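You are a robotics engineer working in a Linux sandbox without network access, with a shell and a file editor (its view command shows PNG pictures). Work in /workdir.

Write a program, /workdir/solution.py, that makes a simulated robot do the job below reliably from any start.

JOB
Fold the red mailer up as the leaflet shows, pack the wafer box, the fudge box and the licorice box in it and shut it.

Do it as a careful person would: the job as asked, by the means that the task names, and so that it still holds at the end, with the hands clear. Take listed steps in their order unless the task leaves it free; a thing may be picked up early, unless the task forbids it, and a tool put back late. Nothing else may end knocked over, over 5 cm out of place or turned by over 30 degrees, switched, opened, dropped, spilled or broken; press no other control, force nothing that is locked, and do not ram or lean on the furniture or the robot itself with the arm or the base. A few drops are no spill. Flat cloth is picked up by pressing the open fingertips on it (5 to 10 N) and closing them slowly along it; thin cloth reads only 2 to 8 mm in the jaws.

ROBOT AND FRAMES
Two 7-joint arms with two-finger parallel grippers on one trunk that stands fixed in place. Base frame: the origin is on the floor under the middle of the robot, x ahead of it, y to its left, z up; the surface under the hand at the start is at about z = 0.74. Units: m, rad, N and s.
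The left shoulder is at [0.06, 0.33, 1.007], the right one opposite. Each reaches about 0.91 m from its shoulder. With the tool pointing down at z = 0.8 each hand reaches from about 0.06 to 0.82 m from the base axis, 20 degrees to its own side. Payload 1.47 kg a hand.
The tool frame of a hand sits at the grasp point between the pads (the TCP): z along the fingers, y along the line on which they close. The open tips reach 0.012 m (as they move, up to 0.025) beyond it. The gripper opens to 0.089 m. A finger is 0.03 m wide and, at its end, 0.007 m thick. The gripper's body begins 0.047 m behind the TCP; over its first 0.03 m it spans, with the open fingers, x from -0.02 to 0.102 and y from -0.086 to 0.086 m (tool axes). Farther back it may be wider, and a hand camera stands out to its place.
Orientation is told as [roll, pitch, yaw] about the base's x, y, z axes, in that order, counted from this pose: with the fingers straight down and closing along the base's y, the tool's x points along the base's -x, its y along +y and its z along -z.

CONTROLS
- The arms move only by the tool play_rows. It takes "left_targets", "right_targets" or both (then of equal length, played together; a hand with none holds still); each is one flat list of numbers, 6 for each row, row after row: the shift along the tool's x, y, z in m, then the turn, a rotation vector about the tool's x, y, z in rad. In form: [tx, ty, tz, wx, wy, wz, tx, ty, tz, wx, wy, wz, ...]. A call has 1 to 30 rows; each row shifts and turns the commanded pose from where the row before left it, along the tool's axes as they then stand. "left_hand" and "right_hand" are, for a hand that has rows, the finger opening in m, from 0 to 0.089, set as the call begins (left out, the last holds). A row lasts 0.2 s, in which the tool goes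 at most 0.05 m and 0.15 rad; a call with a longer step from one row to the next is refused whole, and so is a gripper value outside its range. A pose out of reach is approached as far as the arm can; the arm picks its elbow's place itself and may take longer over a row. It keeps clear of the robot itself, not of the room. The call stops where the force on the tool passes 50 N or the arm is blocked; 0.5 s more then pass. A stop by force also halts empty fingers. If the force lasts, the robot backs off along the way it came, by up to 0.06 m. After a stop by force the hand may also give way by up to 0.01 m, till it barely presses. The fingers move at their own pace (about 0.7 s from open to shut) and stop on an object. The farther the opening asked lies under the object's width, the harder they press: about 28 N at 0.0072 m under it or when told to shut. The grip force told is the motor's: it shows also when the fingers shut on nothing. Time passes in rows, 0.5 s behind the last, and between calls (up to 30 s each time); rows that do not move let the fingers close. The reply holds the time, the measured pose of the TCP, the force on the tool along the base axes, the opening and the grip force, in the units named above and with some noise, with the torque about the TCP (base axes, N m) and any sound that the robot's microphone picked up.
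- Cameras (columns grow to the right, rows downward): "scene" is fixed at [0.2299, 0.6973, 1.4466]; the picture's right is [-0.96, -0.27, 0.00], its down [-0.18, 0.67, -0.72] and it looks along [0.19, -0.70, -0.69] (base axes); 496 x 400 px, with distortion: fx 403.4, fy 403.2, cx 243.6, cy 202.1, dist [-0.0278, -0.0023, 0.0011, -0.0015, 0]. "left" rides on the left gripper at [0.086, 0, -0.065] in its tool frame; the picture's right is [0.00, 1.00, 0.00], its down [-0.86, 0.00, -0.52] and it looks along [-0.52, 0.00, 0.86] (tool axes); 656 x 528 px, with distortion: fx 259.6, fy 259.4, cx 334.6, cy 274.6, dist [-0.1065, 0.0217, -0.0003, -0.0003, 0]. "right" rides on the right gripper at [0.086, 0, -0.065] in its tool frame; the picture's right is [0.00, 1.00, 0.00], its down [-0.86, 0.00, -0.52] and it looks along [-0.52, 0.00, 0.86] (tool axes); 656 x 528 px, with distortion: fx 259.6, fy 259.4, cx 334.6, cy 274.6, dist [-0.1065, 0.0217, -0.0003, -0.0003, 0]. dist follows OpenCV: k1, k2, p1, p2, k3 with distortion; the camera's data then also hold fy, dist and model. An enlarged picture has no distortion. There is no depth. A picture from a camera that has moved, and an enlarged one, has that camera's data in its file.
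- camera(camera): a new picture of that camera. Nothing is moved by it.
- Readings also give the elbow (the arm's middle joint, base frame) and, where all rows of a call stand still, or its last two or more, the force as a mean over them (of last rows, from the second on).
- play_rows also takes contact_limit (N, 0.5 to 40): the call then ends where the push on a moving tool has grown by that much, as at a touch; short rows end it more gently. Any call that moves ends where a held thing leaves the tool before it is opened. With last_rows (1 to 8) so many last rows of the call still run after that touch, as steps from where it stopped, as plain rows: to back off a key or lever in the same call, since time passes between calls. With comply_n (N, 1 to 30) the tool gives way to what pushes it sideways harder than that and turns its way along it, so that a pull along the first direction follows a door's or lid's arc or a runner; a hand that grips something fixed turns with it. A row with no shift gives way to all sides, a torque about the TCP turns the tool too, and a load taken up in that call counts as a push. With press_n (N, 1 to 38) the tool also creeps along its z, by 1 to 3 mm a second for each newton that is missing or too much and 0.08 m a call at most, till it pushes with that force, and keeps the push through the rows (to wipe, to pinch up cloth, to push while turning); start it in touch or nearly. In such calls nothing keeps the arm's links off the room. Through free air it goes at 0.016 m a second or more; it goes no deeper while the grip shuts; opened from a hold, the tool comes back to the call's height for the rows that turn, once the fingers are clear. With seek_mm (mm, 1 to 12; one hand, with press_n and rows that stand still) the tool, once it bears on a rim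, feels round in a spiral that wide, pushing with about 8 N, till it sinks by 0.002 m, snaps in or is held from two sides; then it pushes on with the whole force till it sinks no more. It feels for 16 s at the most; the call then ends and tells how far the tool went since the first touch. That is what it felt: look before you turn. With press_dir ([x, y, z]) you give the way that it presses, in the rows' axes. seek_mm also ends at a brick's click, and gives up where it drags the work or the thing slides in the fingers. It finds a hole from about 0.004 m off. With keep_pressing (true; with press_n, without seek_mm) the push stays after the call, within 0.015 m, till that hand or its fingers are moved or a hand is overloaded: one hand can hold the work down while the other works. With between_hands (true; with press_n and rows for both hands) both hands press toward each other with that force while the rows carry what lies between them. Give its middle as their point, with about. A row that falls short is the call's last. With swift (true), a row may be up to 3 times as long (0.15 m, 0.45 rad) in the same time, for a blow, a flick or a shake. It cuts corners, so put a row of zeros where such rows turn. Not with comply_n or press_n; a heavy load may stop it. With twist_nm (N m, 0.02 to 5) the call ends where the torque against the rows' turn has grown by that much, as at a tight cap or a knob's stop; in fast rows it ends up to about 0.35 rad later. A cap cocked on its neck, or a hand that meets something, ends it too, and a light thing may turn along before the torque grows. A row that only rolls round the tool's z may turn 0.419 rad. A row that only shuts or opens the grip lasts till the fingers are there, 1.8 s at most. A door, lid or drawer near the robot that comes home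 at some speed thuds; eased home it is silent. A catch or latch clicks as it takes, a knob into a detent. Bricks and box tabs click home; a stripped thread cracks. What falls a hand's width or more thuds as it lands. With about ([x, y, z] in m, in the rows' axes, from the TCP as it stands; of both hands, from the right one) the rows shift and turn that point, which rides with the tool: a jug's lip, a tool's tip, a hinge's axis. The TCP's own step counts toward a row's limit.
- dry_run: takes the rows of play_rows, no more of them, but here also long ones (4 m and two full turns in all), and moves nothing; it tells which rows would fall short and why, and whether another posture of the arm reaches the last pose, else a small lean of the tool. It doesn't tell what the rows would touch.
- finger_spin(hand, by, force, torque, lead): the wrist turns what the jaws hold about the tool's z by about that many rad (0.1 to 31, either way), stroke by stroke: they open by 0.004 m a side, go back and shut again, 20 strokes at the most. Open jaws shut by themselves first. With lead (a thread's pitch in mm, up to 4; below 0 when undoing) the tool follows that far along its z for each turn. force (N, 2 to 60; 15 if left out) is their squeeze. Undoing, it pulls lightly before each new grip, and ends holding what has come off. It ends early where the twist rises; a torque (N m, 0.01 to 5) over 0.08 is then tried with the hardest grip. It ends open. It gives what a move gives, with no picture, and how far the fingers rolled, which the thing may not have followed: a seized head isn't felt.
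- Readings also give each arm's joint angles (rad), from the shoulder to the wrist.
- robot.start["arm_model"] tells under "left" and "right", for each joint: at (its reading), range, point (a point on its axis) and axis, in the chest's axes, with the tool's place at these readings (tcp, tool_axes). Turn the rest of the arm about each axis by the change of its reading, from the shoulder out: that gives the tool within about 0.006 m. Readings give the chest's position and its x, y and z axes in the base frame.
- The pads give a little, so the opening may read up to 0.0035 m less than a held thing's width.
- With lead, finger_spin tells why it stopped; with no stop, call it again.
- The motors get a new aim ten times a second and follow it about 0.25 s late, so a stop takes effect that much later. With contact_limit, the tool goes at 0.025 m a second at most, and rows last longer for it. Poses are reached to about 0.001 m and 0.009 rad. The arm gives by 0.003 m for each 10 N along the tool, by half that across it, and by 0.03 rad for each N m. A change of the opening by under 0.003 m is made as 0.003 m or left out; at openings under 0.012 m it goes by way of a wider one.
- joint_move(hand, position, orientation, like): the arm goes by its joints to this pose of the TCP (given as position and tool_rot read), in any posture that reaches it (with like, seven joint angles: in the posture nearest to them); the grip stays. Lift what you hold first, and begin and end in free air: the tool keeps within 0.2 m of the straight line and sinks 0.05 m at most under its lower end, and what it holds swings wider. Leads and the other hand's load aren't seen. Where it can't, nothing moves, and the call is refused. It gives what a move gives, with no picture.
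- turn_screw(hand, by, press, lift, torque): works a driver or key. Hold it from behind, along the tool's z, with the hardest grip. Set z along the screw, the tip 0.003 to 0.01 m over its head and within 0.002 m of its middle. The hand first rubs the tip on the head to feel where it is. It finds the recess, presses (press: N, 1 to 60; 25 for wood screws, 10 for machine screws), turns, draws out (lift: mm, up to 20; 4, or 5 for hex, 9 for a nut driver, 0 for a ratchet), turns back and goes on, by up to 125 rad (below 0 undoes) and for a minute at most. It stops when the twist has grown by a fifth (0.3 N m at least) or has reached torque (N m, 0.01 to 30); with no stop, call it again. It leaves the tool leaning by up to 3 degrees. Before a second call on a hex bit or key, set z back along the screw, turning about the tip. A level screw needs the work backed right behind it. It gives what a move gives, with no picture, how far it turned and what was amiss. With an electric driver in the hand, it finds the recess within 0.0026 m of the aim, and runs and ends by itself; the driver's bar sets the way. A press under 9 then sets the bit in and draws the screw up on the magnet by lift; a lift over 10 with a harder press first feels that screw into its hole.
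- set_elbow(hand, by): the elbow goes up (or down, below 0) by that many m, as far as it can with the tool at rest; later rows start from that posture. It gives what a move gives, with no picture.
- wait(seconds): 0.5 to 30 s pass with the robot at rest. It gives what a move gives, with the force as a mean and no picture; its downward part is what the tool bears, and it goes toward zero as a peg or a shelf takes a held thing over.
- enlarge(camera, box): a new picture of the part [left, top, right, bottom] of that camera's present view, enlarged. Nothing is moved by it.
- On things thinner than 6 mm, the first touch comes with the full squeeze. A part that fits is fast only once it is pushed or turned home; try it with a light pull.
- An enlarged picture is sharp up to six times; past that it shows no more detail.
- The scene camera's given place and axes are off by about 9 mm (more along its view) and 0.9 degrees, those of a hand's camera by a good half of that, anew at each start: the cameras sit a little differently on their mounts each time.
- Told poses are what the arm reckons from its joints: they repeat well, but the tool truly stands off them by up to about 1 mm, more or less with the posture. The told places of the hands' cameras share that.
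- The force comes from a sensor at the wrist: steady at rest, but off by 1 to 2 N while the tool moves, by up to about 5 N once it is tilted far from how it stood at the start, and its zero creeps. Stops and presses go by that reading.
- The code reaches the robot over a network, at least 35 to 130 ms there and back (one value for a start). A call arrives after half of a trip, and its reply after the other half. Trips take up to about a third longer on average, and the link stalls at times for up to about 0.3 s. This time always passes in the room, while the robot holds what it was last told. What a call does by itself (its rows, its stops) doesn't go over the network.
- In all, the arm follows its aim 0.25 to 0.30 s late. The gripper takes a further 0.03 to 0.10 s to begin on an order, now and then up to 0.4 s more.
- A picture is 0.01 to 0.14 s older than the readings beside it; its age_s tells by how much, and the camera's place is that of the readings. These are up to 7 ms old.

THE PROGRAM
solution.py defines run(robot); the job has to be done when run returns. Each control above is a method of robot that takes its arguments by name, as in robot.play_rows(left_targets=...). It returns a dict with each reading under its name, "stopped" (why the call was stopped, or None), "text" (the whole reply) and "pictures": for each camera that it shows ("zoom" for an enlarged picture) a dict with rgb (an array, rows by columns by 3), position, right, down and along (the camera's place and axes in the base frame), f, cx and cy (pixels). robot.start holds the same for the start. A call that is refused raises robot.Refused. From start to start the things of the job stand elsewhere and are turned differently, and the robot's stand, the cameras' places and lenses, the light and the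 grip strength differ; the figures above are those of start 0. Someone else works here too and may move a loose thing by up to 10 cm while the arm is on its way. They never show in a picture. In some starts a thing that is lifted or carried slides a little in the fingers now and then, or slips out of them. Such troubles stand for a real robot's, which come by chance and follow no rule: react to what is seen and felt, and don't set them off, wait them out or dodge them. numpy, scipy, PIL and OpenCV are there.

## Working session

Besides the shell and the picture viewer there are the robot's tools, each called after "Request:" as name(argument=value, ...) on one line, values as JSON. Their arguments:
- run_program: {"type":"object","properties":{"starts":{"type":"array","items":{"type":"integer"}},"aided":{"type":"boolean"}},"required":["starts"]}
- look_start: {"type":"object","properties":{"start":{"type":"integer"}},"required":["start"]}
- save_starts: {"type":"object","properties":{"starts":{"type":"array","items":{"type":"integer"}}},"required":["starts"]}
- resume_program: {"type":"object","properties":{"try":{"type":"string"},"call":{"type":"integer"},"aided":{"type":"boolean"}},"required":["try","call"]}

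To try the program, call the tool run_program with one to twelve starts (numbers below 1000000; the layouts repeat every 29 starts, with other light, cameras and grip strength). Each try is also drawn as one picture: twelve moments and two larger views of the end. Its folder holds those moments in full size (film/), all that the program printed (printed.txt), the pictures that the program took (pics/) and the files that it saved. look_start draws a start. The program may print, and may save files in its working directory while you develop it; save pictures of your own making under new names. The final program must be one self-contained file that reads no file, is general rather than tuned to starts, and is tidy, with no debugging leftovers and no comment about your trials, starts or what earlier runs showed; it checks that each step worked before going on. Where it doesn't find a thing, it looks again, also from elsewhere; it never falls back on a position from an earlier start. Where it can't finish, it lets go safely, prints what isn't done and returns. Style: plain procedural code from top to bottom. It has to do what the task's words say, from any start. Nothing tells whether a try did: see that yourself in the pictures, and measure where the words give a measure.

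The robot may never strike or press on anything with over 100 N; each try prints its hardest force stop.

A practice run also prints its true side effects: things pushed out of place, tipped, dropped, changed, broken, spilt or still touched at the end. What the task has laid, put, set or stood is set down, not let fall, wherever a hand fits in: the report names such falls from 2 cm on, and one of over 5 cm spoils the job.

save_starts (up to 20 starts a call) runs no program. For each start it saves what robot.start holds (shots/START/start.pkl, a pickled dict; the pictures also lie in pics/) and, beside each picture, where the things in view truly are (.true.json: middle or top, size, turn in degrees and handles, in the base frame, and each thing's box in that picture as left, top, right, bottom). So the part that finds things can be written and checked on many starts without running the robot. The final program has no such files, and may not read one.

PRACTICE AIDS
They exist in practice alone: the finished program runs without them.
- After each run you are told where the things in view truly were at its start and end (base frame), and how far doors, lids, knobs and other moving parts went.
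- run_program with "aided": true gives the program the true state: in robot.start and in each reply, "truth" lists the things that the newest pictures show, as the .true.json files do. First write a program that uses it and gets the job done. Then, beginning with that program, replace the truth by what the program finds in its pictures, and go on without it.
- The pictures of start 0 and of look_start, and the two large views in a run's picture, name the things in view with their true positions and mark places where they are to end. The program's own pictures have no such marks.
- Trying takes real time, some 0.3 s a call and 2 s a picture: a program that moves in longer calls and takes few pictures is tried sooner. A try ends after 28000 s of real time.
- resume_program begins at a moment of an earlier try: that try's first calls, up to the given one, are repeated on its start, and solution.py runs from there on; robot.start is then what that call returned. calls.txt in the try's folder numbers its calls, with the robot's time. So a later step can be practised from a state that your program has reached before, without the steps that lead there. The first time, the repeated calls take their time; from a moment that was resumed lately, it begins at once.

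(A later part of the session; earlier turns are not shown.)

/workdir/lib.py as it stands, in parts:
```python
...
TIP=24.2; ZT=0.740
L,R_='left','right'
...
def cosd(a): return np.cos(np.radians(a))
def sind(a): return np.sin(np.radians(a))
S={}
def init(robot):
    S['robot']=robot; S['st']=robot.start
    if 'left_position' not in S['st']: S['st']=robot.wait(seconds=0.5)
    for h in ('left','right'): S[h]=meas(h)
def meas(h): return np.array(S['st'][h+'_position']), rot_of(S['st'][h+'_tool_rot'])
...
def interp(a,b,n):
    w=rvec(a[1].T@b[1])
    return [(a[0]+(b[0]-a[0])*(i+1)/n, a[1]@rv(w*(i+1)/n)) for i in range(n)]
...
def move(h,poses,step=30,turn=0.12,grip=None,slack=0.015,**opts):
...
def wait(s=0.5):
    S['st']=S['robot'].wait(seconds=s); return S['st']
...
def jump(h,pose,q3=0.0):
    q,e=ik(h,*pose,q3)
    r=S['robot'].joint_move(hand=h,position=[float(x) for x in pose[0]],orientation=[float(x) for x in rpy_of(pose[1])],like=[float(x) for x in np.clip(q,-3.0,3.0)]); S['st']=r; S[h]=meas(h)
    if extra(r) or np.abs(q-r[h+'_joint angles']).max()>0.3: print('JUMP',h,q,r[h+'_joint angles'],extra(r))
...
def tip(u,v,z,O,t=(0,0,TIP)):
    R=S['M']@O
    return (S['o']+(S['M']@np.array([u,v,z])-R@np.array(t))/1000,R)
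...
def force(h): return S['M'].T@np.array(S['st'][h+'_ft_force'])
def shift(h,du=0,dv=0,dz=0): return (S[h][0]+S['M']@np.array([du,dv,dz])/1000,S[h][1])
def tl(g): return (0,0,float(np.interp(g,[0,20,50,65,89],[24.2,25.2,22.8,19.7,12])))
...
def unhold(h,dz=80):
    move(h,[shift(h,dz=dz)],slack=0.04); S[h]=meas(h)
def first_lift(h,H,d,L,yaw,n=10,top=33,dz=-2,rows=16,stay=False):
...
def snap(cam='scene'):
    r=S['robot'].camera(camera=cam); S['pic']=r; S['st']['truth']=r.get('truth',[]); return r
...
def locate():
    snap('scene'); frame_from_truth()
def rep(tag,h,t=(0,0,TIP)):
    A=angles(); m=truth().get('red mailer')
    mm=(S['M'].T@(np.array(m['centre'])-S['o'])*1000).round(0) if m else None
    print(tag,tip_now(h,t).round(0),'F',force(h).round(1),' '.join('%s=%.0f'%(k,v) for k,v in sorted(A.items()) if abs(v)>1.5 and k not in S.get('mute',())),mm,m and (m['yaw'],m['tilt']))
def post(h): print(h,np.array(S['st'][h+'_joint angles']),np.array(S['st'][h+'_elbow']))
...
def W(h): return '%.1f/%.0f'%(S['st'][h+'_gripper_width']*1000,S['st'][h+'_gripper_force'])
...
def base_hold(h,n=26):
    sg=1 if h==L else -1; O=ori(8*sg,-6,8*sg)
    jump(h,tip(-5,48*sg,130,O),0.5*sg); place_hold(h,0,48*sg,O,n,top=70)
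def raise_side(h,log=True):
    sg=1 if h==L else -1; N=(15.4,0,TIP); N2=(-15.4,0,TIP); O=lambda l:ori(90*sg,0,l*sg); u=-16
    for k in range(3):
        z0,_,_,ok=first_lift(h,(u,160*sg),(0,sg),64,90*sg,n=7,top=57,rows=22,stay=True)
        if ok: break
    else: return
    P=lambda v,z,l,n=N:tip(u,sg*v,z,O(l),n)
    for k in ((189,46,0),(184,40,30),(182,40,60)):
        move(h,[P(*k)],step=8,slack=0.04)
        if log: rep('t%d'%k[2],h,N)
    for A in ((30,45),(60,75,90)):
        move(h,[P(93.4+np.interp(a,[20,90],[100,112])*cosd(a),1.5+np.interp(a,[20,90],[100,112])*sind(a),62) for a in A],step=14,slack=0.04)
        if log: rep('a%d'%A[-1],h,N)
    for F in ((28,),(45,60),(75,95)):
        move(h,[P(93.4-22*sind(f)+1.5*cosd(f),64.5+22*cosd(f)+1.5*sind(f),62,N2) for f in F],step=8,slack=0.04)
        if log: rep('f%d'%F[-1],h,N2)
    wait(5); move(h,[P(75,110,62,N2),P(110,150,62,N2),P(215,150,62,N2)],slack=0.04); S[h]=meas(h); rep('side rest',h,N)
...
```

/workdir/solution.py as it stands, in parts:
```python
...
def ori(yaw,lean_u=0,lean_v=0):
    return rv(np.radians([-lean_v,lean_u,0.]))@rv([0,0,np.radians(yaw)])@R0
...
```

Request:
resume_program(try="059_start4", call=154, aided=true)

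```text
start 4: the program ran to its end; ended at 367 s after 16 calls; force stops 0; side effects: treat box is still touched; treat box right front ear is still touched; picture: runs/068_start4/film.png
truly, at the start (base frame, m): red mailer middle [0.41, 0.077, 0.741], turned -91.0 degrees; wafer box middle [0.384, -0.244, 0.758], turned 83.0 degrees; red mailer inside top [0.414, 0.077, 0.743], turned -91.0 degrees; fudge box middle [0.469, -0.247, 0.759], turned 88.0 degrees; licorice box middle [0.554, -0.25, 0.758], turned 93.0 degrees; red mailer back wall middle [0.493, 0.075, 0.741], turned to -0.0 degrees (shut 90.0, open 0.0); treat board middle [0.469, -0.247, 0.744], turned 88.0 degrees; red mailer left back ear middle [0.495, 0.187, 0.741], turned to 0.0 degrees (shut 90.0, open 0.0); red mailer left outer wall middle [0.413, 0.202, 0.741], turned to -0.0 degrees (shut 90.0, open 0.0); red mailer lid middle [0.575, 0.073, 0.741], turned to -0.0 degrees (shut 90.0, open 0.0); red mailer front wall middle [0.328, 0.079, 0.741], turned to 0.0 degrees (shut 90.0, open 0.0); red mailer right back ear middle [0.489, -0.038, 0.741], turned to 0.0 degrees (shut 90.0, open 0.0); red mailer right outer wall middle [0.407, -0.048, 0.741], turned to -0.0 degrees (shut 90.0, open 0.0); red mailer left wall top middle [0.414, 0.237, 0.741], turned to -0.0 degrees (shut 90.0, open 0.0); red mailer left lid wing middle [0.577, 0.178, 0.741], turned to 0.0 degrees (shut 90.0, open 0.0); red mailer left front ear middle [0.331, 0.191, 0.741], turned to -0.0 degrees (shut 90.0, open 0.0)
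truly, at the end (base frame, m): red mailer middle [0.427, 0.132, 0.741], turned -93.0 degrees; red mailer inside top [0.431, 0.132, 0.743], turned -93.0 degrees; fudge box middle [0.469, -0.247, 0.759], turned 88.0 degrees; licorice box middle [0.554, -0.25, 0.758], turned 93.0 degrees; red mailer right front ear middle [0.393, 0.046, 0.771], turned to 95.7 degrees (shut 90.0, open 0.0); red mailer right back ear middle [0.452, 0.043, 0.772], turned to 95.7 degrees (shut 90.0, open 0.0); red mailer front wall middle [0.376, 0.135, 0.773], turned to 90.5 degrees (shut 90.0, open 0.0); red mailer left wall top middle [0.432, 0.222, 0.805], turned to 81.3 degrees (shut 90.0, open 0.0); red mailer back wall middle [0.479, 0.129, 0.773], turned to 88.5 degrees (shut 90.0, open 0.0); red mailer right outer wall middle [0.42, 0.008, 0.742], turned to 0.0 degrees (shut 90.0, open 0.0); red mailer left lid wing middle [0.488, 0.234, 0.854], turned to -1.4 degrees (shut 90.0, open 0.0); red mailer left inner wall middle [0.432, 0.219, 0.775], turned to 97.9 degrees (shut 90.0, open 0.0); red mailer left outer wall middle [0.432, 0.226, 0.773], turned to 89.6 degrees (shut 90.0, open 0.0); red mailer right wall top middle [0.418, -0.027, 0.742], turned to -0.0 degrees (shut 90.0, open 0.0); red mailer lid middle [0.481, 0.129, 0.854], turned to 0.1 degrees (shut 90.0, open 0.0); red mailer right lid wing middle [0.476, 0.024, 0.854], turned to -1.3 degrees (shut 90.0, open 0.0)
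truly, parts that move: red mailer back wall turns from 90 (shut) to 0 (open) degrees: -0 at the start, -0 to 88.5 on the way, 88.5 at the end; red mailer left back ear turns from 90 (shut) to 0 (open) degrees: 0 at the start, 0 to 90 on the way, 89.4 at the end; red mailer left outer wall turns from 90 (shut) to 0 (open) degrees: -0 at the start, -0 to 90.4 on the way, 89.6 at the end; red mailer lid turns from 90 (shut) to 0 (open) degrees: -0 at the start, -0 to 0.1 on the way, 0.1 at the end; red mailer front wall turns from 90 (shut) to 0 (open) degrees: 0 at the start, 0 to 90.5 on the way, 90.5 at the end; red mailer right back ear turns from 90 (shut) to 0 (open) degrees: 0 at the start, 0 to 95.7 on the way, 95.7 at the end; red mailer right outer wall turns from 90 (shut) to 0 (open) degrees: -0 at the start, -0 to -0 on the way, 0 at the end; red mailer left wall top turns from 90 (shut) to 0 (open) degrees: -0 at the start, -0 to 81.8 on the way, 81.3 at the end
frame 0.427 0.132 -3.1
start 9.2/20 [ 5. 90. 21.] F [2.1 1.5 3.2] Linner=121 Louter=90 Ltop=59 back=84 front=90 [0. 0. 1.] (-93.0, 0)
loose 14.4/1 [ 4. 89. 24.] F [-1.5 -0.9 -0.6] Linner=123 Louter=90 Ltop=52 back=84 front=90 [0. 0. 1.] (-93.0, 0)
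lean 14.8/1 [13. 89. 30.] F [-1.9 -1.7  1. ] Linner=124 Louter=90 Ltop=50 back=84 front=90 [0. 0. 1.] (-93.0, 0)
g9 10.7/4 [14. 90. 30.] F [0.4 0.7 0. ] Linner=122 Louter=90 Ltop=56 back=84 front=90 [0. 0. 1.] (-93.0, 0)
z28 10.7/4 [14. 90. 30.] F [-1.6  1.9  5.8] Linner=121 Louter=90 Ltop=57 back=84 front=90 [0. 0. 1.] (-93.0, 0)
z26 10.4/3 [14. 90. 28.] F [-1.5  1.4  4.9] Linner=120 Louter=90 Ltop=58 back=84 front=90 [0. 0. 1.] (-93.0, 0)
z24 10.4/4 [14. 90. 25.] F [-0.9  2.8  5. ] Linner=120 Louter=90 Ltop=58 back=84 front=90 [0. 0. 1.] (-93.0, 0)
z22 10.0/3 [14. 90. 24.] F [0.4 2.3 4.5] Linner=120 Louter=90 Ltop=59 back=84 front=90 [0. 0. 1.] (-93.0, 0)
z20 10.0/3 [14. 90. 22.] F [-1.7  3.   6.3] Linner=120 Louter=90 Ltop=59 back=84 front=90 [0. 0. 1.] (-93.0, 0)
z18 9.6/2 [14. 90. 21.] F [-1.3  3.6 11.4] Linner=117 Louter=90 Ltop=62 back=84 front=90 [0. 0. 1.] (-93.0, 0)
z16 10.0/3 [14. 90. 20.] F [-1.6  3.5 13.6] Linner=107 Louter=90 Ltop=73 back=84 front=90 [0. 0. 1.] (-93.0, 0)
TEXT heard: click
z14 10.0/4 [14. 90. 19.] F [-4.4  3.  19.8] Linner=98 Louter=90 Ltop=81 back=86 front=90 [0. 0. 1.] (-93.0, 0)
['stopped', 'text', 't', 'left_position', 'left_tool_rot', 'left_ft_force', 'left_wrist_torque', 'left_gripper_width', 'left_gripper_force', 'left_joint angles', 'left_elbow', 'right_position', 'right_tool_rot', 'right_ft_force', 'right_still pressing with', 'right_wrist_torque', 'right_gripper_width', 'right_gripper_force', 'right_joint angles', 'right_elbow', "left joints allow a turn about the tool's z of", 'chest position', 'chest axes', 'heard', 'truth', 'pictures']
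open [13. 90. 19.] F [-0.6 -0.   0.7] Linner=98 Louter=90 Ltop=81 back=88 front=90 [0. 0. 1.] (-93.0, 0)
away [-27.  90. 104.] F [-1.2  0.3 -0.2] Linner=98 Louter=90 Ltop=81 back=88 front=90 [0. 0. 1.] (-93.0, 0)
```

```bash
cd /workdir
for r in 060 061 066; do echo == $r; cat runs/${r}_start4/printed.txt | cut -c1-200; sed -n '/^def run/,$p' runs/${r}_start4/solution.py; done; tail -5 runs/062_start4/calls.txt | cut -c1-200
```

```text
== 060
frame 0.426 0.132 -3.1
r0 64.5 z0 0.2 lifted [-16. 214.  40.] F [-1.   5.7  1.4] Lfe=96 Linner=15 Louter=4 Ltop=15 back=87 front=90 [0. 0. 1.] (-93.0, 0)
t0 [-15. 204.  45.] F [-5.9 14.6 12.7] Lfe=96 Linner=38 Ltop=10 back=87 front=90 [0. 0. 1.] (-93.0, 0)
t30 [-16. 188.  35.] F [-1.   1.2 -0.2] Lfe=96 Linner=28 Louter=8 Ltop=14 back=86 front=90 [1. 0. 1.] (-93.0, 0)
t60 [-16. 183.  37.] F [ 0.2  1.1 -0.6] Lfe=96 Linner=23 Louter=12 Ltop=11 back=86 front=90 [1. 0. 1.] (-93.0, 0)
a45 [-17. 165.  75.] F [ 0.4  1.9 -0.2] Lfe=96 Linner=23 Louter=34 Ltop=11 back=86 front=90 [1. 0. 1.] (-93.0, 0)
a90 [-17.  91. 113.] F [0.  1.7 0.2] Lbe=94 Lfe=96 Linner=24 Louter=77 Ltop=11 back=86 front=90 [1. 0. 1.] (-93.0, 0)
f28 [-17.  83.  85.] F [-0.5  3.5  0.4] Lbe=94 Lfe=96 Linner=24 Louter=91 Ltop=14 back=86 front=90 [1. 0. 1.] (-93.0, 0)
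f60 [-17.  74.  78.] F [0.1 4.6 2.4] Lbe=94 Lfe=96 Linner=34 Louter=91 Ltop=33 back=86 front=90 [1. 0. 1.] (-93.0, 0)
f95 [-17.  68.  65.] F [0.2 2.3 3.4] Lbe=94 Lfe=96 Linner=33 Louter=91 Ltop=66 back=86 front=90 [1. 0. 1.] (-93.0, 0)
side rest [-16. 198. 176.] F [-0.   0.7 -0.1] Lbe=94 Lfe=96 Linner=16 back=86 front=90 [1. 0. 1.] (-93.0, 0)
left [-0.48  0.2  -0.11  2.2   0.8   1.6  -2.57] [0.15 0.38 1.28]
left [-0.25 -0.53  0.29  2.87  0.48  0.34 -0.44] [-0.04  0.29  1.28]
g54 54.0/0 [ 5. 93. 90.] F [-0.4  0.6  0.5] Lbe=94 Lfe=96 Linner=19 Louter=90 Ltop=47 back=86 front=90 [1. 0. 1.] (-93.0, 0)
g54 54.0/0 [ 5. 74. 56.] F [-1.1  0.3  1.2] Lbe=94 Lfe=96 Linner=30 Louter=90 Ltop=83 back=86 front=90 [1. 0. 1.] (-93.0, 0)
g44 45.1/1 [ 5. 74. 38.] F [-0.1 -0.1  1.3] Lbe=92 Lfe=96 Linner=35 Louter=90 Ltop=98 back=86 front=90 [1. 0. 1.] (-93.0, 0)
g30 30.3/1 [ 4. 81. 28.] F [ 0.3 -1.3  0.3] Lbe=91 Lfe=95 Linner=55 Louter=90 Ltop=99 back=86 front=90 [1. 0. 1.] (-93.0, 0)
g18 24.4/14 [ 5. 83. 26.] F [-9.5 -3.7 23.1] Lbe=89 Lfe=91 Linner=63 Louter=89 Ltop=98 back=86 front=90 [1. 0. 1.] (-93.0, 0)
g10 23.7/21 [ 5. 84. 26.] F [-14.3  -5.4  37.8] Lbe=89 Lfe=89 Linner=67 Louter=89 Ltop=95 back=86 front=90 [1. 0. 1.] (-93.0, 0)
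g4 23.3/20 [ 5. 84. 27.] F [-14.1  -4.9  37.9] Lbe=89 Lfe=89 Linner=69 Louter=89 Ltop=94 back=86 front=90 [1. 0. 1.] (-93.0, 0)
open [ 5. 86. 27.] F [-0.6  0.4  0.1] Lbe=89 Lfe=89 Linner=99 Louter=89 Ltop=73 back=86 front=90 [1. 0. 1.] (-93.0, 0)
away [-36.  89. 110.] F [-0.6  0.3 -0.1] Lfe=89 Linner=99 Louter=89 Ltop=73 back=86 front=90 [1. 0. 1.] (-93.0, 0)
def run(robot):
    init(robot); locate(); S['mute']=('Rbe','Rfe'); h=L
    raise_side(h); post(h); roll_side(h)
    grip(h,4,6); rep('g4 '+W(h),h)
    snap(h); grip(h,30); rep('open',h); move(h,[shift(h,du=-40,dz=90)]); snap(h); rep('away',h)
== 061
frame 0.427 0.132 -3.2
g22 24.1/5 [ 4. 83. 28.] F [-3.4 -3.   1.3] Linner=64 Louter=89 Ltop=98 back=86 front=90 [0. 0. 1.] (-93.0, 0)
g14 19.2/12 [ 4. 86. 29.] F [-1.7 -4.3 -0.8] Linner=85 Louter=89 Ltop=82 back=86 front=90 [0. 0. 1.] (-93.0, 0)
g8 10.4/8 [ 4. 90. 30.] F [-4.9 -1.2  4.8] Linner=109 Louter=90 Ltop=69 back=86 front=90 [0. 0. 1.] (-93.0, 0)
g3 9.2/13 [ 4. 91. 30.] F [-1.3 -1.4 -7.4] Linner=109 Louter=90 Ltop=71 back=86 front=90 [-0.  1.  2.] (-93.0, 0)
z29 9.6/14 [ 5. 91. 30.] F [-3.7  1.1  1.9] Linner=107 Louter=90 Ltop=73 back=86 front=90 [1. 1. 1.] (-94.0, 0)
z27 9.6/15 [ 6. 91. 29.] F [-10.    2.8  15.6] Linner=101 Louter=90 Ltop=79 back=86 front=90 [1. 1. 1.] (-94.0, 0)
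TEXT heard: click
z25 9.6/15 [ 6. 91. 28.] F [-10.3   3.3  20.1] Linner=99 Louter=90 Ltop=82 back=88 front=90 [1. 1. 1.] (-94.0, 0)
open [ 6. 91. 28.] F [-0.6  0.2  0.1] Linner=97 Louter=90 Ltop=82 back=88 front=90 [1. 1. 1.] (-94.0, 0)
away [-35.  92. 115.] F [-0.4  0.4 -0.2] Linner=97 Louter=90 Ltop=82 back=88 front=90 [1. 1. 1.] (-94.0, 0)
def run(robot):
    init(robot); locate(); S['mute']=('Rbe','Rfe','Lbe','Lfe'); h=L; sg=1; O=ori(180,-27,0)
    P=lambda w,z,g:tip(5,sg*(w+g/2),z,O,tl(g))
    for g,w,z in ((22,73,28),(14,81,30),(8,86,31),(3,88.5,31)):
        move(h,[P(w,z,g)]*3,grip=g); rep('g%d '%g+W(h),h,tl(g))
    for z in (29,27,25):
        move(h,[P(88.5,z,3)]); rep('z%d '%z+W(h),h)
    snap(h); grip(h,30); rep('open',h); move(h,[shift(h,du=-40,dz=90)]); snap(h); rep('away',h)
== 066
frame 0.430 0.132 -3.1
r0 65.6 z0 0.3 lifted [ -16. -198.   53.] F [ 0.2 -2.9  1.4] Rinner=18 Rtop=36 [-1.  3.  2.] (-93.0, 0)
t0 [ -16. -189.   46.] F [-0.5 -1.9  1. ] Rfe=95 Rinner=19 Rtop=43 [-0.  2.  2.] (-93.0, 0)
t30 [ -16. -183.   40.] F [ 0.9 -0.7 -1. ] Rfe=95 Rinner=13 Router=8 Rtop=33 [-1.  1.  2.] (-93.0, 0)
t60 [ -15. -181.   40.] F [ 2.3 -0.9 -1.8] Rfe=95 Rinner=10 Router=9 Rtop=27 [-1.  1.  3.] (-93.0, 1)
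a45 [ -16. -166.   76.] F [ 3.1 -1.1 -2.7] Rfe=95 Rinner=10 Router=28 Rtop=28 [-1. -0.  4.] (-93.0, 1)
a90 [-16. -92. 114.] F [ 2.8 -1.  -1.8] Rbe=96 Rfe=95 Rinner=11 Router=72 Rtop=30 [-1.  1.  2.] (-93.0, 0)
f28 [-16. -83.  85.] F [ 3.3 -1.  -0.9] Rbe=96 Rfe=95 Rinner=9 Router=89 Rtop=27 [-1.  1.  2.] (-93.0, 0)
f60 [-16. -74.  78.] F [ 2.7 -2.1  1.5] Rbe=96 Rfe=95 Rinner=14 Router=90 Rtop=44 [-1.  1.  2.] (-93.0, 0)
f95 [-16. -70.  66.] F [ 2.5 -1.1  1.3] Rbe=96 Rfe=95 Rinner=15 Router=90 Rtop=82 [-1.  1.  2.] (-93.0, 0)
side rest [ -16. -200.  177.] F [ 2.4 -0.6 -2. ] Rinner=7 Rtop=48 [-1.  1.  2.] (-93.0, 0)
right [ 0.52 -0.14 -0.35  2.62  1.39  1.02 -2.39] [ 0.08 -0.34  1.3 ]
right [ 0.94 -0.21 -0.23  2.54 -0.72  0.57  1.34] [ 0.06 -0.34  1.3 ]
g54 53.6/0 [  5. -93.  90.] F [ 0.  -0.6 -0.6] Rbe=96 Rfe=95 Rinner=7 Router=90 Rtop=57 [-1.  1.  2.] (-93.0, 0)
g54 54.0/0 [  8. -77.  60.] F [-0.1 -7.7  5.3] Rbe=96 Rfe=95 Rinner=15 Router=90 Rtop=98 [1. 3. 3.] (-92.0, 1)
g44 44.0/1 [  8. -76.  42.] F [ 0.7 -7.2  6. ] Rbe=95 Rfe=95 Rinner=37 Router=90 Rtop=99 [2. 4. 2.] (-92.0, 1)
g30 30.3/1 [  7. -81.  31.] F [ 1.2 -3.3  3.6] Rbe=94 Rfe=94 Rinner=58 Router=90 Rtop=99 [1. 4. 2.] (-92.0, 0)
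g22 24.1/5 [  6. -82.  31.] F [ 0.2 -0.5  2.5] Rbe=92 Rfe=93 Rinner=61 Router=90 Rtop=98 [-0.  1.  2.] (-92.0, 0)
g14 22.9/20 [  5. -85.  32.] F [0.6 2.7 0.9] Rbe=89 Rfe=89 Rinner=65 Router=89 Rtop=97 [ 0. -1.  3.] (-93.0, 1)
g8 21.8/23 [  5. -86.  33.] F [ 1.1  4.1 -0.2] Rbe=89 Rfe=89 Rinner=69 Router=89 Rtop=94 [ 0. -3.  3.] (-93.0, 1)
g3 21.1/21 [  5. -86.  33.] F [0.3 3.3 0.5] Rbe=89 Rfe=89 Rinner=73 Router=89 Rtop=90 [ 0. -2.  3.] (-93.0, 1)
z28 21.1/21 [  5. -86.  31.] F [0.1 3.  2.4] Rbe=89 Rfe=89 Rinner=74 Router=89 Rtop=90 [ 0. -1.  2.] (-93.0, 0)
z26 20.7/20 [  5. -86.  31.] F [-1.1  2.2  5.8] Rbe=89 Rfe=89 Rinner=76 Router=89 Rtop=89 [ 0. -1.  2.] (-93.0, 0)
z24 20.4/19 [  5. -86.  31.] F [-1.   1.1  8.7] Rbe=89 Rfe=89 Rinner=77 Router=89 Rtop=88 [0. 0. 2.] (-93.0, 0)
z22 20.4/18 [  5. -85.  31.] F [-2.3 -0.8 13.5] Rbe=89 Rfe=89 Rinner=77 Router=89 Rtop=88 [0. 0. 1.] (-93.0, 0)
right [ 1.05  0.35 -0.2   2.24 -0.89  0.38  1.75] [ 0.14 -0.21  1.26]
open [  5. -85.  31.] F [-0.7  0.4 -0.5] Rbe=89 Rfe=89 Rinner=75 Router=89 Rtop=85 [-0.  1.  2.] (-93.0, 0)
away [-36. -91. 112.] F [ 0.2 -0.2 -1.5] Rfe=89 Rinner=44 Rtop=56 [-1.  1.  2.] (-93.0, 0)
def run(robot):
    init(robot); locate(); S['mute']=('Lbe','Lfe','Louter','Linner','Ltop','front','back'); h=R_; snap(h)
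    raise_side(h); post(h); roll_side(h); post(h)
    grip(h,30); rep('open',h); move(h,[shift(h,du=-40,dz=90)]); snap(h); rep('away',h)
200 419.8 s play_rows
201 420.6 s play_rows
202 423.1 s play_rows
203 424.8 s play_rows
204 424.9 s camera
```

```bash
cd /workdir && for r in 047 057 058; do echo == $r; cat runs/${r}_start4/printed.txt | cut -c1-200; sed -n '/^def run/,$p' runs/${r}_start4/solution.py; done; cat geo.py; cat vis.py
```

```text
== 047
frame 0.433 0.141 -2.8
frame 0.434 0.141 -2.8
r0 55.4 z0 0.4 lifted [257.  16.  36.] F [ 7.4 -0.2  1.7] tuck=40 [-1. -0.  2.] (-92.0, 0)
frame 0.430 0.139 -2.8
end 268 16
th8 [263.  -0.  30.] F [2.2 0.9 0.1] back=3 lid=3 tuck=22 [0. 0. 2.] (-93.0, 1)
th25 [234.   0. 119.] F [1.6 0.7 0.1] Louter=2 Router=2 back=10 front=10 lid=9 tuck=22 [-1. -0. 10.] (-93.0, 10)
th45 [171.   1. 204.] F [1.2 0.2 0.3] Louter=3 Router=3 back=15 front=22 lid=13 tuck=25 [-4.  1. 21.] (-93.0, 22)
th54 [133.   1. 234.] F [ 0.7 -0.2  0. ] Louter=3 Router=3 back=19 front=28 lid=13 tuck=26 [-7.  1. 26.] (-93.0, 29)
th62 [ 96.   1. 257.] F [ 1.3 -0.4  0.6] Louter=4 Router=4 back=23 front=34 lid=13 tuck=24 [-10.   1.  31.] (-93.0, 34)
released [200. 149. 148.] F [-0.4 -0.4  0.2] Louter=1 Router=1 back=6 front=6 tuck=16 [-1. -0.  7.] (-93.0, 6)
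frame 0.426 0.135 -2.0
10.0
front [-14.  44.  34.] F [-4.6 -0.1  7.6] Lfe=-8 Rfe=-8 back=5 front=139 [2. 0. 1.] (-93.0, 0)
front rest [-79. 199. 140.] F [-0.6  0.3  0. ] Lfe=-1 Rfe=-1 back=5 front=83 [2. 0. 1.] (-93.0, 0)
frame 0.424 0.132 -3.0
end 268 16
TEXT left hand out of reach, approached as far as the arm can: row 2 (row 2: joint 7 at its end (1 is at the shoulder); short by 0.019 m and 0.0 rad)
Traceback (most recent call last):
  File "solution.py", line 197, in run
    sweep(-45,51.5,O,N,z0,(8,30,50,90,115,135,146),([0,15,30,45,90,140],[2,3,4,2,4,25]))
    ~~~~~^^^^^^^^^^^^^^^^^^^^^^^^^^^^^^^^^^^^^^^^^^^^^^^^^^^^^^^^^^^^^^^^^^^^^^^^^^^^^^^
  File "solution.py", line 156, in sweep
    move('left',[tip(ue+12,v,max(tip_now(L,N)[2],ze),O,N),tip(ue+10,v,z0+max(1.5,ze-20),O,N)])
    ~~~~^^^^^^^^^^^^^^^^^^^^^^^^^^^^^^^^^^^^^^^^^^^^^^^^^^^^^^^^^^^^^^^^^^^^^^^^^^^^^^^^^^^^^^
  File "solution.py", line 42, in move
    elif np.linalg.norm(meas(h)[0]-S[h][0])>slack or 'out of reach' in r['text']: raise RuntimeError('SHORT %s %s %s'%(h,(meas(h)[0]-S[h][0])*1000,r[h+'_joint angles']))
                                                                                  ^^^^^^^^^^^^^^^^^^^^^^^^^^^^^^^^^^^^^^^^^^^^^^^^^^^^^^^^^^^^^^^^^^^^^^^^^^^^^^^^^^^^^^^
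RuntimeError: SHORT left [  4.02  19.74 100.75] [0.803, 1.428, -1.658, 0.822, 1.527, 1.714, 3.063]
def run(robot):
    init(robot); locate()
    O=ori(0,-1,0); N=lead(O,(-1,0,0)); jump('left',tip(250,150,200,O,N))
    Oh=ori(0,-35,0); jump('right',tip(100,-60,120,Oh))
    place_hold('right',170,0,Oh,g=50); move('left',[tip(280,15,100,O,N)],grip=0); locate()
    for k in range(3):
        z0,O,N,ok=first_lift('left',(214.5,15),(1,0),55.6,0,n=11,top=38,rows=16)
        if ok: break
    else: return
    unhold(R_,60); Oh=ori(0,-20,0); move(R_,[tip(-72,0,60,Oh)]); place_hold('right',-72,0,Oh,g=50); locate()
    back=sweep(0,-51.5,O,N,z0,(8,25,45,54,62),([0,8,15,30,45],[2,3.5,5,7,7]))
    move('left',back[:-10]); move('left',[shift('left',du=25),tip(285,0,150,O,N),tip(200,150,150,O,N)]); snap('scene'); rep('released','left',N)
    unhold('right',60); move('right',[shift('right',dv=-100,dz=40)])
    Oh=ori(180,10,-35); jump('right',tip(10,-100,120,Oh))
    place_hold('right',15,-25,Oh,26)
    O=ori(180,1,0); N=lead(O,(1,0,0)); jump('left',tip(-130,80,120,O,N)); locate(); print(angles()['front'])
    if angles()['front']<5: return
    H=np.array((-51.5,45)); d=(-1,0)
    swing('left',H,d,63,O,N,angles()['front'],90,z0)
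    P=[]
    for b in np.linspace(90,144,10)[1:]:
        Ob=ori(180,-(b-90)*0.5,0); P.append(at(H,d,*corner_at(b,63,15),Ob,N))
    move('left',P); rep('front',"left",N); wait(20)
    move('left',P[::-1]+[at(H,d,25,52,O,N),at(H,d,30,120,O,N),tip(-80,200,140,O,N)]); rep('front rest',"left",N)
    O=ori(0,-1,0); N=lead(O,(-1,0,0))
    jump('left',tip(150,200,150,O,N)); move('left',[tip(285,0,100,O,N)],grip=0)
    unhold('right',90); Oh=ori(90,0,-10)
    move('right',[shift(R_,dv=-150,dz=30)]); jump(R_,tip(0,-200,120,Oh)); place_hold('right',0,-195,Oh,26,g=50); locate()
    sweep(-45,51.5,O,N,z0,(8,30,50,90,115,135,146),([0,15,30,45,90,140],[2,3,4,2,4,25]))
    wait(20); print(S['st']['left_joint angles'])
    move('left',[shift('left',dz=60),shift('left',du=100,dz=150)]); snap('scene'); rep('released','left',N)
== 057
frame 0.427 0.135 -2.9
front [-11.  43.  31.] F [-8.6 -0.3 16.6] Lfe=-19 Rfe=-19 back=5 front=145 [1. 0. 1.] (-93.0, 0)
front [-9. 44. 29.] F [-4.4 -1.2 10.4] Lfe=-31 Rfe=-31 back=5 front=148 [1. 0. 1.] (-93.0, 0)
front rest [-80. 200. 140.] F [-0.4  0.4  0.1] Lfe=-16 Rfe=-16 back=5 front=88 [1. 0. 1.] (-93.0, 0)
JUMP right [ 0.88 -0.04 -0.3   2.38  0.2   0.71  2.06] [0.525, -0.04, 0.054, 2.375, 0.222, 0.716, 2.039] []
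frame 0.424 0.132 -3.1
end 268 16
th8 [264. -45.  16.] F [1.7 0.6 0.4] Rfe=-16 tuck=18 [0. 0. 2.] (-93.0, 0)
th90 [ 51. -45. 192.] F [0.4 0.1 0.2] Rfe=-16 back=80 lid=10 tuck=21 [-1. -0.  2.] (-93.0, 0)
th135 [-85. -44. 134.] F [0.2 0.3 0.5] Rfe=-16 back=127 front=88 lid=9 tuck=20 [-1. -0.  2.] (-93.0, 0)
r190 [-82. -45. 136.] F [-0.6  0.3  1.1] Rfe=-16 back=128 front=88 lid=7 tuck=19 [-1. -0.  2.] (-93.0, 0)
r140 [-45. -44. 101.] F [0.3 0.4 0.5] Rfe=-16 back=131 front=88 lid=6 tuck=17 [-1. -0.  2.] (-93.0, 0)
r75 [ -2. -45.  53.] F [ 0.  -0.3  4.1] Rbe=-2 Rfe=-16 back=136 front=88 lid=4 tuck=16 [-1. -0.  1.] (-93.0, 0)
r75 [ -6. -45.  47.] F [ 2.2  1.  12.8] Rbe=-7 Rfe=-16 back=141 front=88 lid=9 tuck=16 [-1. -0.  1.] (-93.0, 0)
dwell [-10. -44.  43.] F [0.7 0.5 7.1] Lbe=-23 Rbe=-23 Rfe=-16 back=146 front=87 lid=5 tuck=16 [-1. -0.  1.] (-93.0, 0)
released [-78. -44. 226.] F [-0.6  0.3  0.1] Rbe=-10 Rfe=-16 back=87 front=87 tuck=16 [-1. -0.  2.] (-93.0, 0)
left [ 0.43 -0.01  0.12  1.98  0.18  1.51 -2.69] [0.1 0.3 1.3]
def run(robot):
    init(robot); locate(); z0=0.4; N=(-15.4,0,TIP); O=ori(180,1,0); N=lead(O,(1,0,0)); H=np.array((-51.5,45)); d=(-1,0)
    P=[at(H,d,*corner_at(b,63,15),ori(180,-(b-90)*0.5,0),N) for b in np.linspace(90,153,10)[1:]]
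    move(L,P); rep('front',L,N); wait(15); rep('front',L,N)
    move(L,P[::-1]+[at(H,d,20,52,O,N),at(H,d,30,120,O,N),tip(-80,200,140,O,N)]); rep('front rest',L,N)
    O=ori(0,-1,0); N=lead(O,(-1,0,0))
    unhold(R_,90); Oh=ori(90,0,-10)
    move(R_,[shift(R_,dv=-150,dz=30)]); jump(R_,tip(0,-200,120,Oh),-0.3); place_hold(R_,0,-195,Oh,26,g=50)
    move(L,[shift(L,dz=40)]); jump(L,tip(240,-45,150,O,N)); locate()
    sweep(-45,51.5,O,N,z0,(8,90,135),([0,15,30,45,90,140],[2,3,4,2,4,25]))
    Ob=ori(0,22,0); Q=lambda r,b:tip(51.5+r*cosd(b)+1.5*sind(b),-45,1.5+r*sind(b)-1.5*cosd(b),Ob,N)
    for r,b in ((190,135),(140,134),(75,138),(75,149)):
        move(L,[Q(r,b)],step=12); rep('r%d'%r,L,N)
    wait(15); rep('dwell',L,N)
    move(L,[Q(80,130),Q(190,125),Q(260,120)],step=20); snap(); rep('released',L,N); post(L)
== 058
frame 0.423 0.132 -2.9
left [-0.1   0.13  0.46  2.65  0.19  0.24 -2.88] [0.15 0.32 1.29]
frame 0.424 0.132 -3.0
right [ 0.71  0.23 -0.54  2.36  1.46  1.06 -2.44] [ 0.16 -0.28  1.28]
g32.9/1 [ 39. -80.  24.] F [ 3.8 -2.6 -2.8] Lbe=-10 Lfe=-16 Rbe=117 Rfe=-16 back=90 front=87 [0. 0. 1.] (-93.0, 0)
g23.3/0 [ 42. -73.  25.] F [ 2.1 -1.5 -1.2] Lbe=-10 Lfe=-16 Rbe=138 Rfe=-16 back=93 front=87 [0. 0. 1.] (-93.0, 0)
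g15.5/1 [ 47. -72.  25.] F [ 2.5 -0.8 -0.2] Lbe=-10 Lfe=-16 Rbe=152 Rfe=-16 back=90 front=87 [0. 0. 1.] (-93.0, 0)
g9.6/2 [ 49. -71.  24.] F [ 0.8 -1.6  0.7] Lbe=-10 Lfe=-16 Rbe=166 Rfe=-16 Rw=-3 back=93 front=87 [0. 0. 1.] (-93.0, 0)
shut 9.6/2 [ 49. -71.  24.] F [ 1.2 -1.5  0.9] Lbe=-10 Lfe=-16 Rbe=166 Rfe=-16 Rw=-3 back=93 front=87 [0. 0. 1.] (-93.0, 0)
rest [  40. -174.   50.] F [ 2.  -0.4 -1.6] Lbe=-10 Lfe=-16 Rbe=96 back=87 front=87 [ 0. -1.  1.] (-94.0, 0)
g34.0/1 [-38. -80.  24.] F [ 0.1 -2.7 -1.7] Lbe=-10 Lfe=-16 Rbe=96 Rfe=120 back=87 front=90 [ 0. -1.  1.] (-94.0, 0)
g24.1/1 [-41. -74.  24.] F [ 2.4 -1.4 -2.1] Lbe=-10 Lfe=-16 Rbe=96 Rfe=137 back=86 front=89 [ 1. -1.  1.] (-93.0, 0)
g16.3/1 [-45. -72.  24.] F [ 2.6 -1.6 -1. ] Lbe=-10 Lfe=-16 Rbe=96 Rfe=152 back=86 front=88 [ 1. -1.  1.] (-93.0, 0)
g9.2/1 [-48. -71.  24.] F [ 2.8  0.3 -1.7] Lbe=-10 Lfe=-16 Rbe=96 Rfe=166 back=86 front=88 [ 1. -1.  1.] (-93.0, 0)
shut 9.6/1 [-48. -72.  24.] F [ 2.4  0.1 -1.7] Lbe=-10 Lfe=-16 Rbe=96 Rfe=166 back=86 front=88 [ 2. -1.  1.] (-93.0, 0)
rest [ -38. -204.  139.] F [ 2.3 -0.5 -1.6] Lbe=-10 Lfe=-16 Rbe=96 Rfe=96 back=86 front=85 [ 2. -1.  1.] (-93.0, 0)
right [ 0.73 -0.22 -0.45  2.7   1.37  0.83 -2.34] [ 0.06 -0.36  1.3 ]
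[-5.54  2.52 28.3 ]
right [ 1.15  0.49 -0.29  2.09  0.35  0.42 -2.36] [ 0.15 -0.17  1.24]
frame 0.425 0.132 -2.8
left [-0.46  0.41  0.01  2.03  0.83  1.4  -2.52] [0.21 0.4  1.25]
shut 10.4/3 [49. 72. 24.] F [-1.6  0.5  0.4] Lbe=163 Lfe=-16 Lw=-2 Rbe=96 Rfe=96 back=92 front=87 [0. 0. 1.] (-93.0, 0)
shut 9.6/0 [-48.  71.  23.] F [ 1.3  1.6 -0.5] Lbe=94 Lfe=168 Rbe=96 Rfe=96 back=87 front=90 [1. 0. 1.] (-93.0, 0)
rest [-38. 203. 140.] F [-0.1  1.1 -0.2] Lbe=94 Lfe=96 Rbe=96 Rfe=96 back=87 front=90 [1. 0. 1.] (-93.0, 0)
left [-0.55  0.1  -0.02  2.33  0.74  1.46 -2.58] [0.13 0.37 1.29]
[-2.48 -4.53 26.3 ]
def run(robot):
    init(robot); locate()
    unhold(R_,90); move(R_,[shift(R_,dv=-60,dz=40)])
    move(L,[tip(-90,60,230,ori(0,10,0))]); base_hold(L); post(L)
    jump(R_,tip(60,-200,100,ori(-90,0,-56)),-0.6); locate(); post(R_)
    ear(R_,1,87,log=True); rep('rest',R_); ear(R_,-1,87,log=True); move(R_,[shift(R_,dv=-30,dz=90)]); snap(R_); rep('rest',R_); post(R_); print(force(L))
    unhold(L,130); move(L,[shift(L,dv=150)]); base_hold(R_); post(R_)
    jump(L,tip(60,200,100,ori(90,0,56))); locate(); post(L)
    ear(L,1,87); ear(L,-1,87); move(L,[shift(L,dv=30,dz=90)]); snap(L); rep('rest',L); post(L); print(force(R_))
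import numpy as np, cv2
from scipy.spatial.transform import Rotation as Rot
def rv(v): return Rot.from_rotvec(v).as_matrix()
R0=np.diag([-1.,1,-1])
def ori(yaw,lean_u=0,lean_v=0):
    return rv(np.radians([-lean_v,lean_u,0.]))@rv([0,0,np.radians(yaw)])@R0
def sym(p): return p+[(u,-v) for u,v in p[::-1]]
PAN={'base':(None,None,None,[(-51.5,-93.4),(51.5,-93.4),(51.5,93.4),(-51.5,93.4)]),
 'front':('base',(-51.5,0),(0,1),sym([(-51.5,89.9),(-114,89.9)])),
 'back':('base',(51.5,0),(0,-1),sym([(51.5,89.9),(114.6,89.9)])),
 'lid':('back',(114.6,0),(0,-1),sym([(114.6,82.1),(214.5,82.1)])),
 'tuck':('lid',(214.5,0),(0,-1),sym([(214.5,77),(252,77),(264,71),(270,57)]))}
for n,s in (('L',1),('R',-1)):
    m=lambda p:[(u,s*v) for u,v in p]
    ear=[(54.5,89.9),(54.5,132),(58,135),(97,135),(110,112),(112,89.9)]
    PAN['bear'+n]=('back',(0,s*89.9),(s,0),m(ear))
    PAN['fear'+n]=('front',(0,s*89.9),(s,0),m([(-u,v) for u,v in ear]))
    PAN['wing'+n]=('lid',(0,s*82.1),(s,0),m([(117,82.1),(124,100),(140,119),(165,137),(192,137),(211,82.1)]))
    PAN['outer'+n]=('base',(0,s*93.4),(s,0),m([(-53,93.4),(53,93.4),(53,156.4),(-53,156.4)]))
    PAN['top'+n]=('outer'+n,(0,s*156.4),(s,0),m([(-50,156.4),(50,156.4),(50,163.2),(-50,163.2)]))
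    PAN['inner'+n]=('top'+n,(0,s*163.2),(s,0),m([(-49.5,163.2),(49.5,163.2),(46,224),(-46,224)]))
def frames(A):
    F={'base':(np.eye(3),np.array([0,0,1.5]))}
    for k,(par,piv,ax,_) in PAN.items():
        if par is None: continue
        R,t=F[par]; Q=rv(np.radians(A.get(k,0))*np.array([*ax,0.])); p=np.array([*piv,0.])
        F[k]=(R@Q,t+R@(p-Q@p))
    return F
def boxpts(x,y,z,st=3.):
    g=[np.linspace(a,b,max(2,int(abs(b-a)/st)+1)) for a,b in (x,y,z)]
    P=np.stack(np.meshgrid(*g,indexing='ij'),-1); m=np.zeros(P.shape[:3],bool)
    m[[0,-1]]=True; m[:,[0,-1]]=True; m[:,:,[0,-1]]=True
    return P[m]
def seg(a,b,hx,r):
    n=int(np.linalg.norm(np.subtract(a,b))/3)+2
    return np.vstack([boxpts((-hx,hx),(-r,r),(-r,r),5)+[0,*(np.array(a)+(np.subtract(b,a))*t)] for t in np.linspace(0,1,n)])
def tiplen(g): return np.interp(g,[0,20,50,65,89],[24.2,25.0,22.8,19.7,12])
def gripper(g=0):
    T=tiplen(g); parts={}
    el=np.array([np.interp(g,[0,45,89],[50,70,86]),np.interp(g,[0,45,89],[-36,-49,-66])])
    pad=np.vstack([boxpts((-15.4,15.4),(g/2,g/2+6),(T-38,T),2),boxpts((-9,9),(g/2+6,g/2+13),(T-38,T-9),2)])
    link=np.vstack([seg((g/2+10,T-44),(g/2+29,T-60),13,5),seg((g/2+29,T-60),el+[-5,-4],7,4),seg((g/2+9,T-44),(g/4+15,-50),14,5)])
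    parts['pad']=np.vstack([pad,pad*[1,-1,1]]); parts['link']=np.vstack([link,link*[1,-1,1]])
    b=[]
    for z in np.arange(-45,-290,-4.):
        hx=np.interp(z,[-150,-45],[37,24]); hy=np.interp(z,[-150,-100,-45],[40,50,51])
        t=np.linspace(0,2*np.pi,60); e=0.5 if z>-150 else 1
        b.append(np.c_[hx*np.sign(np.cos(t))*abs(np.cos(t))**e,hy*np.sign(np.sin(t))*abs(np.sin(t))**e,z+0*t])
    b.append(boxpts((-20,20),(-46,46),(-46,-45),5))
    parts['body']=np.vstack(b); parts['block']=boxpts((-57,-33),(-15,15),(-116,-80),4)
    c=boxpts((-13,13),(-15,15),(-13,13),4)@rv([0,-0.545,0]).T+[89.5,0,-80.5]
    st=np.array([[35+45*t,y,-122+30*t+dz] for t in np.linspace(0,1,14) for y in(-6,6) for dz in (-5,5)])
    parts['cam']=np.vstack([c,st])
    return parts
_G={}
def hand(p,O,g=0,t=None):
    if g not in _G: _G[g]=gripper(g)
    t=np.array([0,0,tiplen(g)]) if t is None else np.array(t)
    return {k:(P-t)@O.T+p for k,P in _G[g].items()}
def pdist(P,poly):
    poly=np.array(poly,float); a=poly; b=np.roll(poly,-1,0); d=b-a
    w=P[:,None,:2]-a; t=np.clip((w*d).sum(-1)/(d*d).sum(-1),0,1)
    e=np.linalg.norm(w-t[...,None]*d,axis=-1).min(1); cr=d[:,0]*w[...,1]-d[:,1]*w[...,0]
    e[(cr>=0).all(1)|(cr<=0).all(1)]=0
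    return np.hypot(e,np.maximum(abs(P[:,2])-1.5,0))
def clear(H,A,lim=15):
    F=frames(A); out={}
    for k,(R,t) in F.items():
        for n,P in H.items():
            d=pdist((P-t)@R,PAN[k][3]).min()
            if d<lim: out[n+'-'+k]=round(float(d),1)
    for n,P in H.items():
        if P[:,2].min()<lim: out[n+'-table']=round(float(P[:,2].min()),1)
    return out
def gap(H1,H2):
    from scipy.spatial import cKDTree
    return round(float(cKDTree(np.vstack(list(H1.values()))).query(np.vstack(list(H2.values())))[0].min()),1)
def draw(hands,A,s=1.3):
    F=frames(A); ims=[]
    for ex,ey,o in (([0,-1,0],[0,0,-1],(260,270)),([1,0,0],[0,0,-1],(220,270))):
        im=np.full((int(290*s),int(520*s),3),255,np.uint8); M=np.array([ex,ey]).T
        for H,c in zip(hands,((0,0,200),(0,140,0))):
            for x,y in ((np.vstack(list(H.values()))@M+o)*s).astype(int):
                if 0<=x<im.shape[1] and 0<=y<im.shape[0]: im[y,x]=c
        for k,(R,t) in F.items():
            P=np.c_[np.array(PAN[k][3]),np.zeros(len(PAN[k][3]))]@R.T+t
            cv2.polylines(im,[((P@M+o)*s).astype(np.int32)],True,(220,0,0),1)
        ims.append(im)
    return np.hstack(ims)
import numpy as np, cv2, json
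from PIL import Image
def load(f):
    c=json.load(open(f.replace('.png','.json')))
    c={k:(np.array(v) if isinstance(v,list) else v) for k,v in c.items()}
    c['rgb']=np.array(Image.open(f).convert('RGB')); return c
def project(pic,P):
    d=np.asarray(P,float)-pic['position']
    z=d@pic['along']; x=d@pic['right']/z; y=d@pic['down']/z
    if pic.get('dist') is not None:
        k1,k2,p1,p2,k3=pic['dist']; r2=x*x+y*y; g=1+k1*r2+k2*r2*r2+k3*r2**3
        x,y=x*g+2*p1*x*y+p2*(r2+2*x*x), y*g+p1*(r2+2*y*y)+2*p2*x*y
    return np.stack([x*pic['f']+pic['cx'], y*pic.get('fy',pic['f'])+pic['cy']],-1)
def rectify(pic,o,ex,ey,xr,yr,res):
    xs=np.arange(xr[0],xr[1],res); ys=np.arange(yr[0],yr[1],res)
    P=o+xs[None,:,None]*ex+ys[:,None,None]*ey
    uv=project(pic,P).astype(np.float32)
    return cv2.remap(pic['rgb'],uv[...,0],uv[...,1],cv2.INTER_CUBIC)
def grid(im,xr,yr,res,step):
    im=im.copy(); ov=im.copy()
    for x in np.arange(np.ceil(xr[0]/step)*step,xr[1],step):
        i=int(round((x-xr[0])/res)); cv2.line(ov,(i,0),(i,im.shape[0]),(0,255,255),1)
    for y in np.arange(np.ceil(yr[0]/step)*step,yr[1],step):
        j=int(round((y-yr[0])/res)); cv2.line(ov,(0,j),(im.shape[1],j),(0,255,255),1)
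    im=cv2.addWeighted(im,0.75,ov,0.25,0)
    for x in np.arange(np.ceil(xr[0]/step)*step,xr[1],step):
        cv2.putText(im,'%d'%round(x*1000),(int((x-xr[0])/res)-8,10),0,0.33,(0,255,255),1)
    for y in np.arange(np.ceil(yr[0]/step)*step,yr[1],step):
        cv2.putText(im,'%d'%round(y*1000),(0,int((y-yr[0])/res)+3),0,0.33,(0,255,255),1)
    return im
```

```bash
cd /workdir && python - <<'EOF'
s=open('lib.py').read()
i=s.index('def raise_side')
s=s[:i]+'''def raise_side(h,log=True,n=14):
    sg=1 if h==L else -1; N=(15.4,0,TIP); O=lambda l:ori(90*sg,0,l*sg)
    for k in range(3):
        z0,_,_,ok=first_lift(h,(0,163*sg),(0,sg),64,90*sg,n=n,top=36,rows=16,stay=True)
        if ok: break
    else: return
    P=lambda v,z,l,u=-8:tip(u,sg*v,z,O(l),N)
    for k in ((200,49,2,0),(184,48,2,0),(166,44,2,0),(186,42,30),(184,40,60)):
        move(h,[P(*k)],step=8,slack=0.04)
        if log: rep('v%d'%k[0],h,N)
    for A in ((30,45),(60,75),(90,105)):
        move(h,[P(93.4+102*cosd(a),1.5+102*sind(a),62,-16) for a in A],step=14,slack=0.04)
        if log: rep('a%d'%A[-1],h,N)
    wait(3); move(h,[P(100,135,62,-16),P(215,150,62,-16)],slack=0.04); S[h]=meas(h); snap(h); rep('side rest',h,N)
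def roll_side(h,log=True):
    sg=1 if h==L else -1
    P=lambda w,z,g:tip(np.interp(z,[35,56],[17,5]),sg*(w+g/2),z,ori(180,-np.interp(z,[35,56],[38,42]),0),tl(g))
    jump(h,P(190,150,54),0.3*sg); post(h)
    for g,pts in ((54,[(185,90),(100,104),(66,104)]),(54,[(52,92),(48,76),(48,56)]),(44,[(52,42)]),(30,[(66,34)]),(18,[(78,31)]*2),(9,[(85.5,30)]*4)):
        move(h,[P(w,z,g) for w,z in pts],step=10,grip=g)
        if log: rep('g%d '%g+W(h),h,tl(g))
    for z in range(24,8,-2):
        r=move(h,[P(85.5,z,9)]); rep('z%d '%z+W(h),h)
        if r.get('heard') or force(h)[2]>30: print(r.get('heard')); return True
'''
open('lib.py','w').write(s)
EOF
cat > e1.py <<'EOF'
def run(robot):
    init(robot); locate(); S['mute']=('Rbe','Rfe','Lbe','Lfe','front','back')
    jump(L,tip(0,245,90,ori(90,0,-1)),0)
    raise_side(L)
    unhold(R_,130); move(R_,[shift(R_,dv=-150)]); base_hold(L)
    jump(R_,tip(0,-245,110,ori(-90,0,1)),-0.7); locate(); S['mute']+=('Louter','Linner','Ltop')
    raise_side(R_); post(R_); roll_side(R_); post(R_)
EOF
cat lib.py e1.py > solution.py
```

```text
(no output)
```

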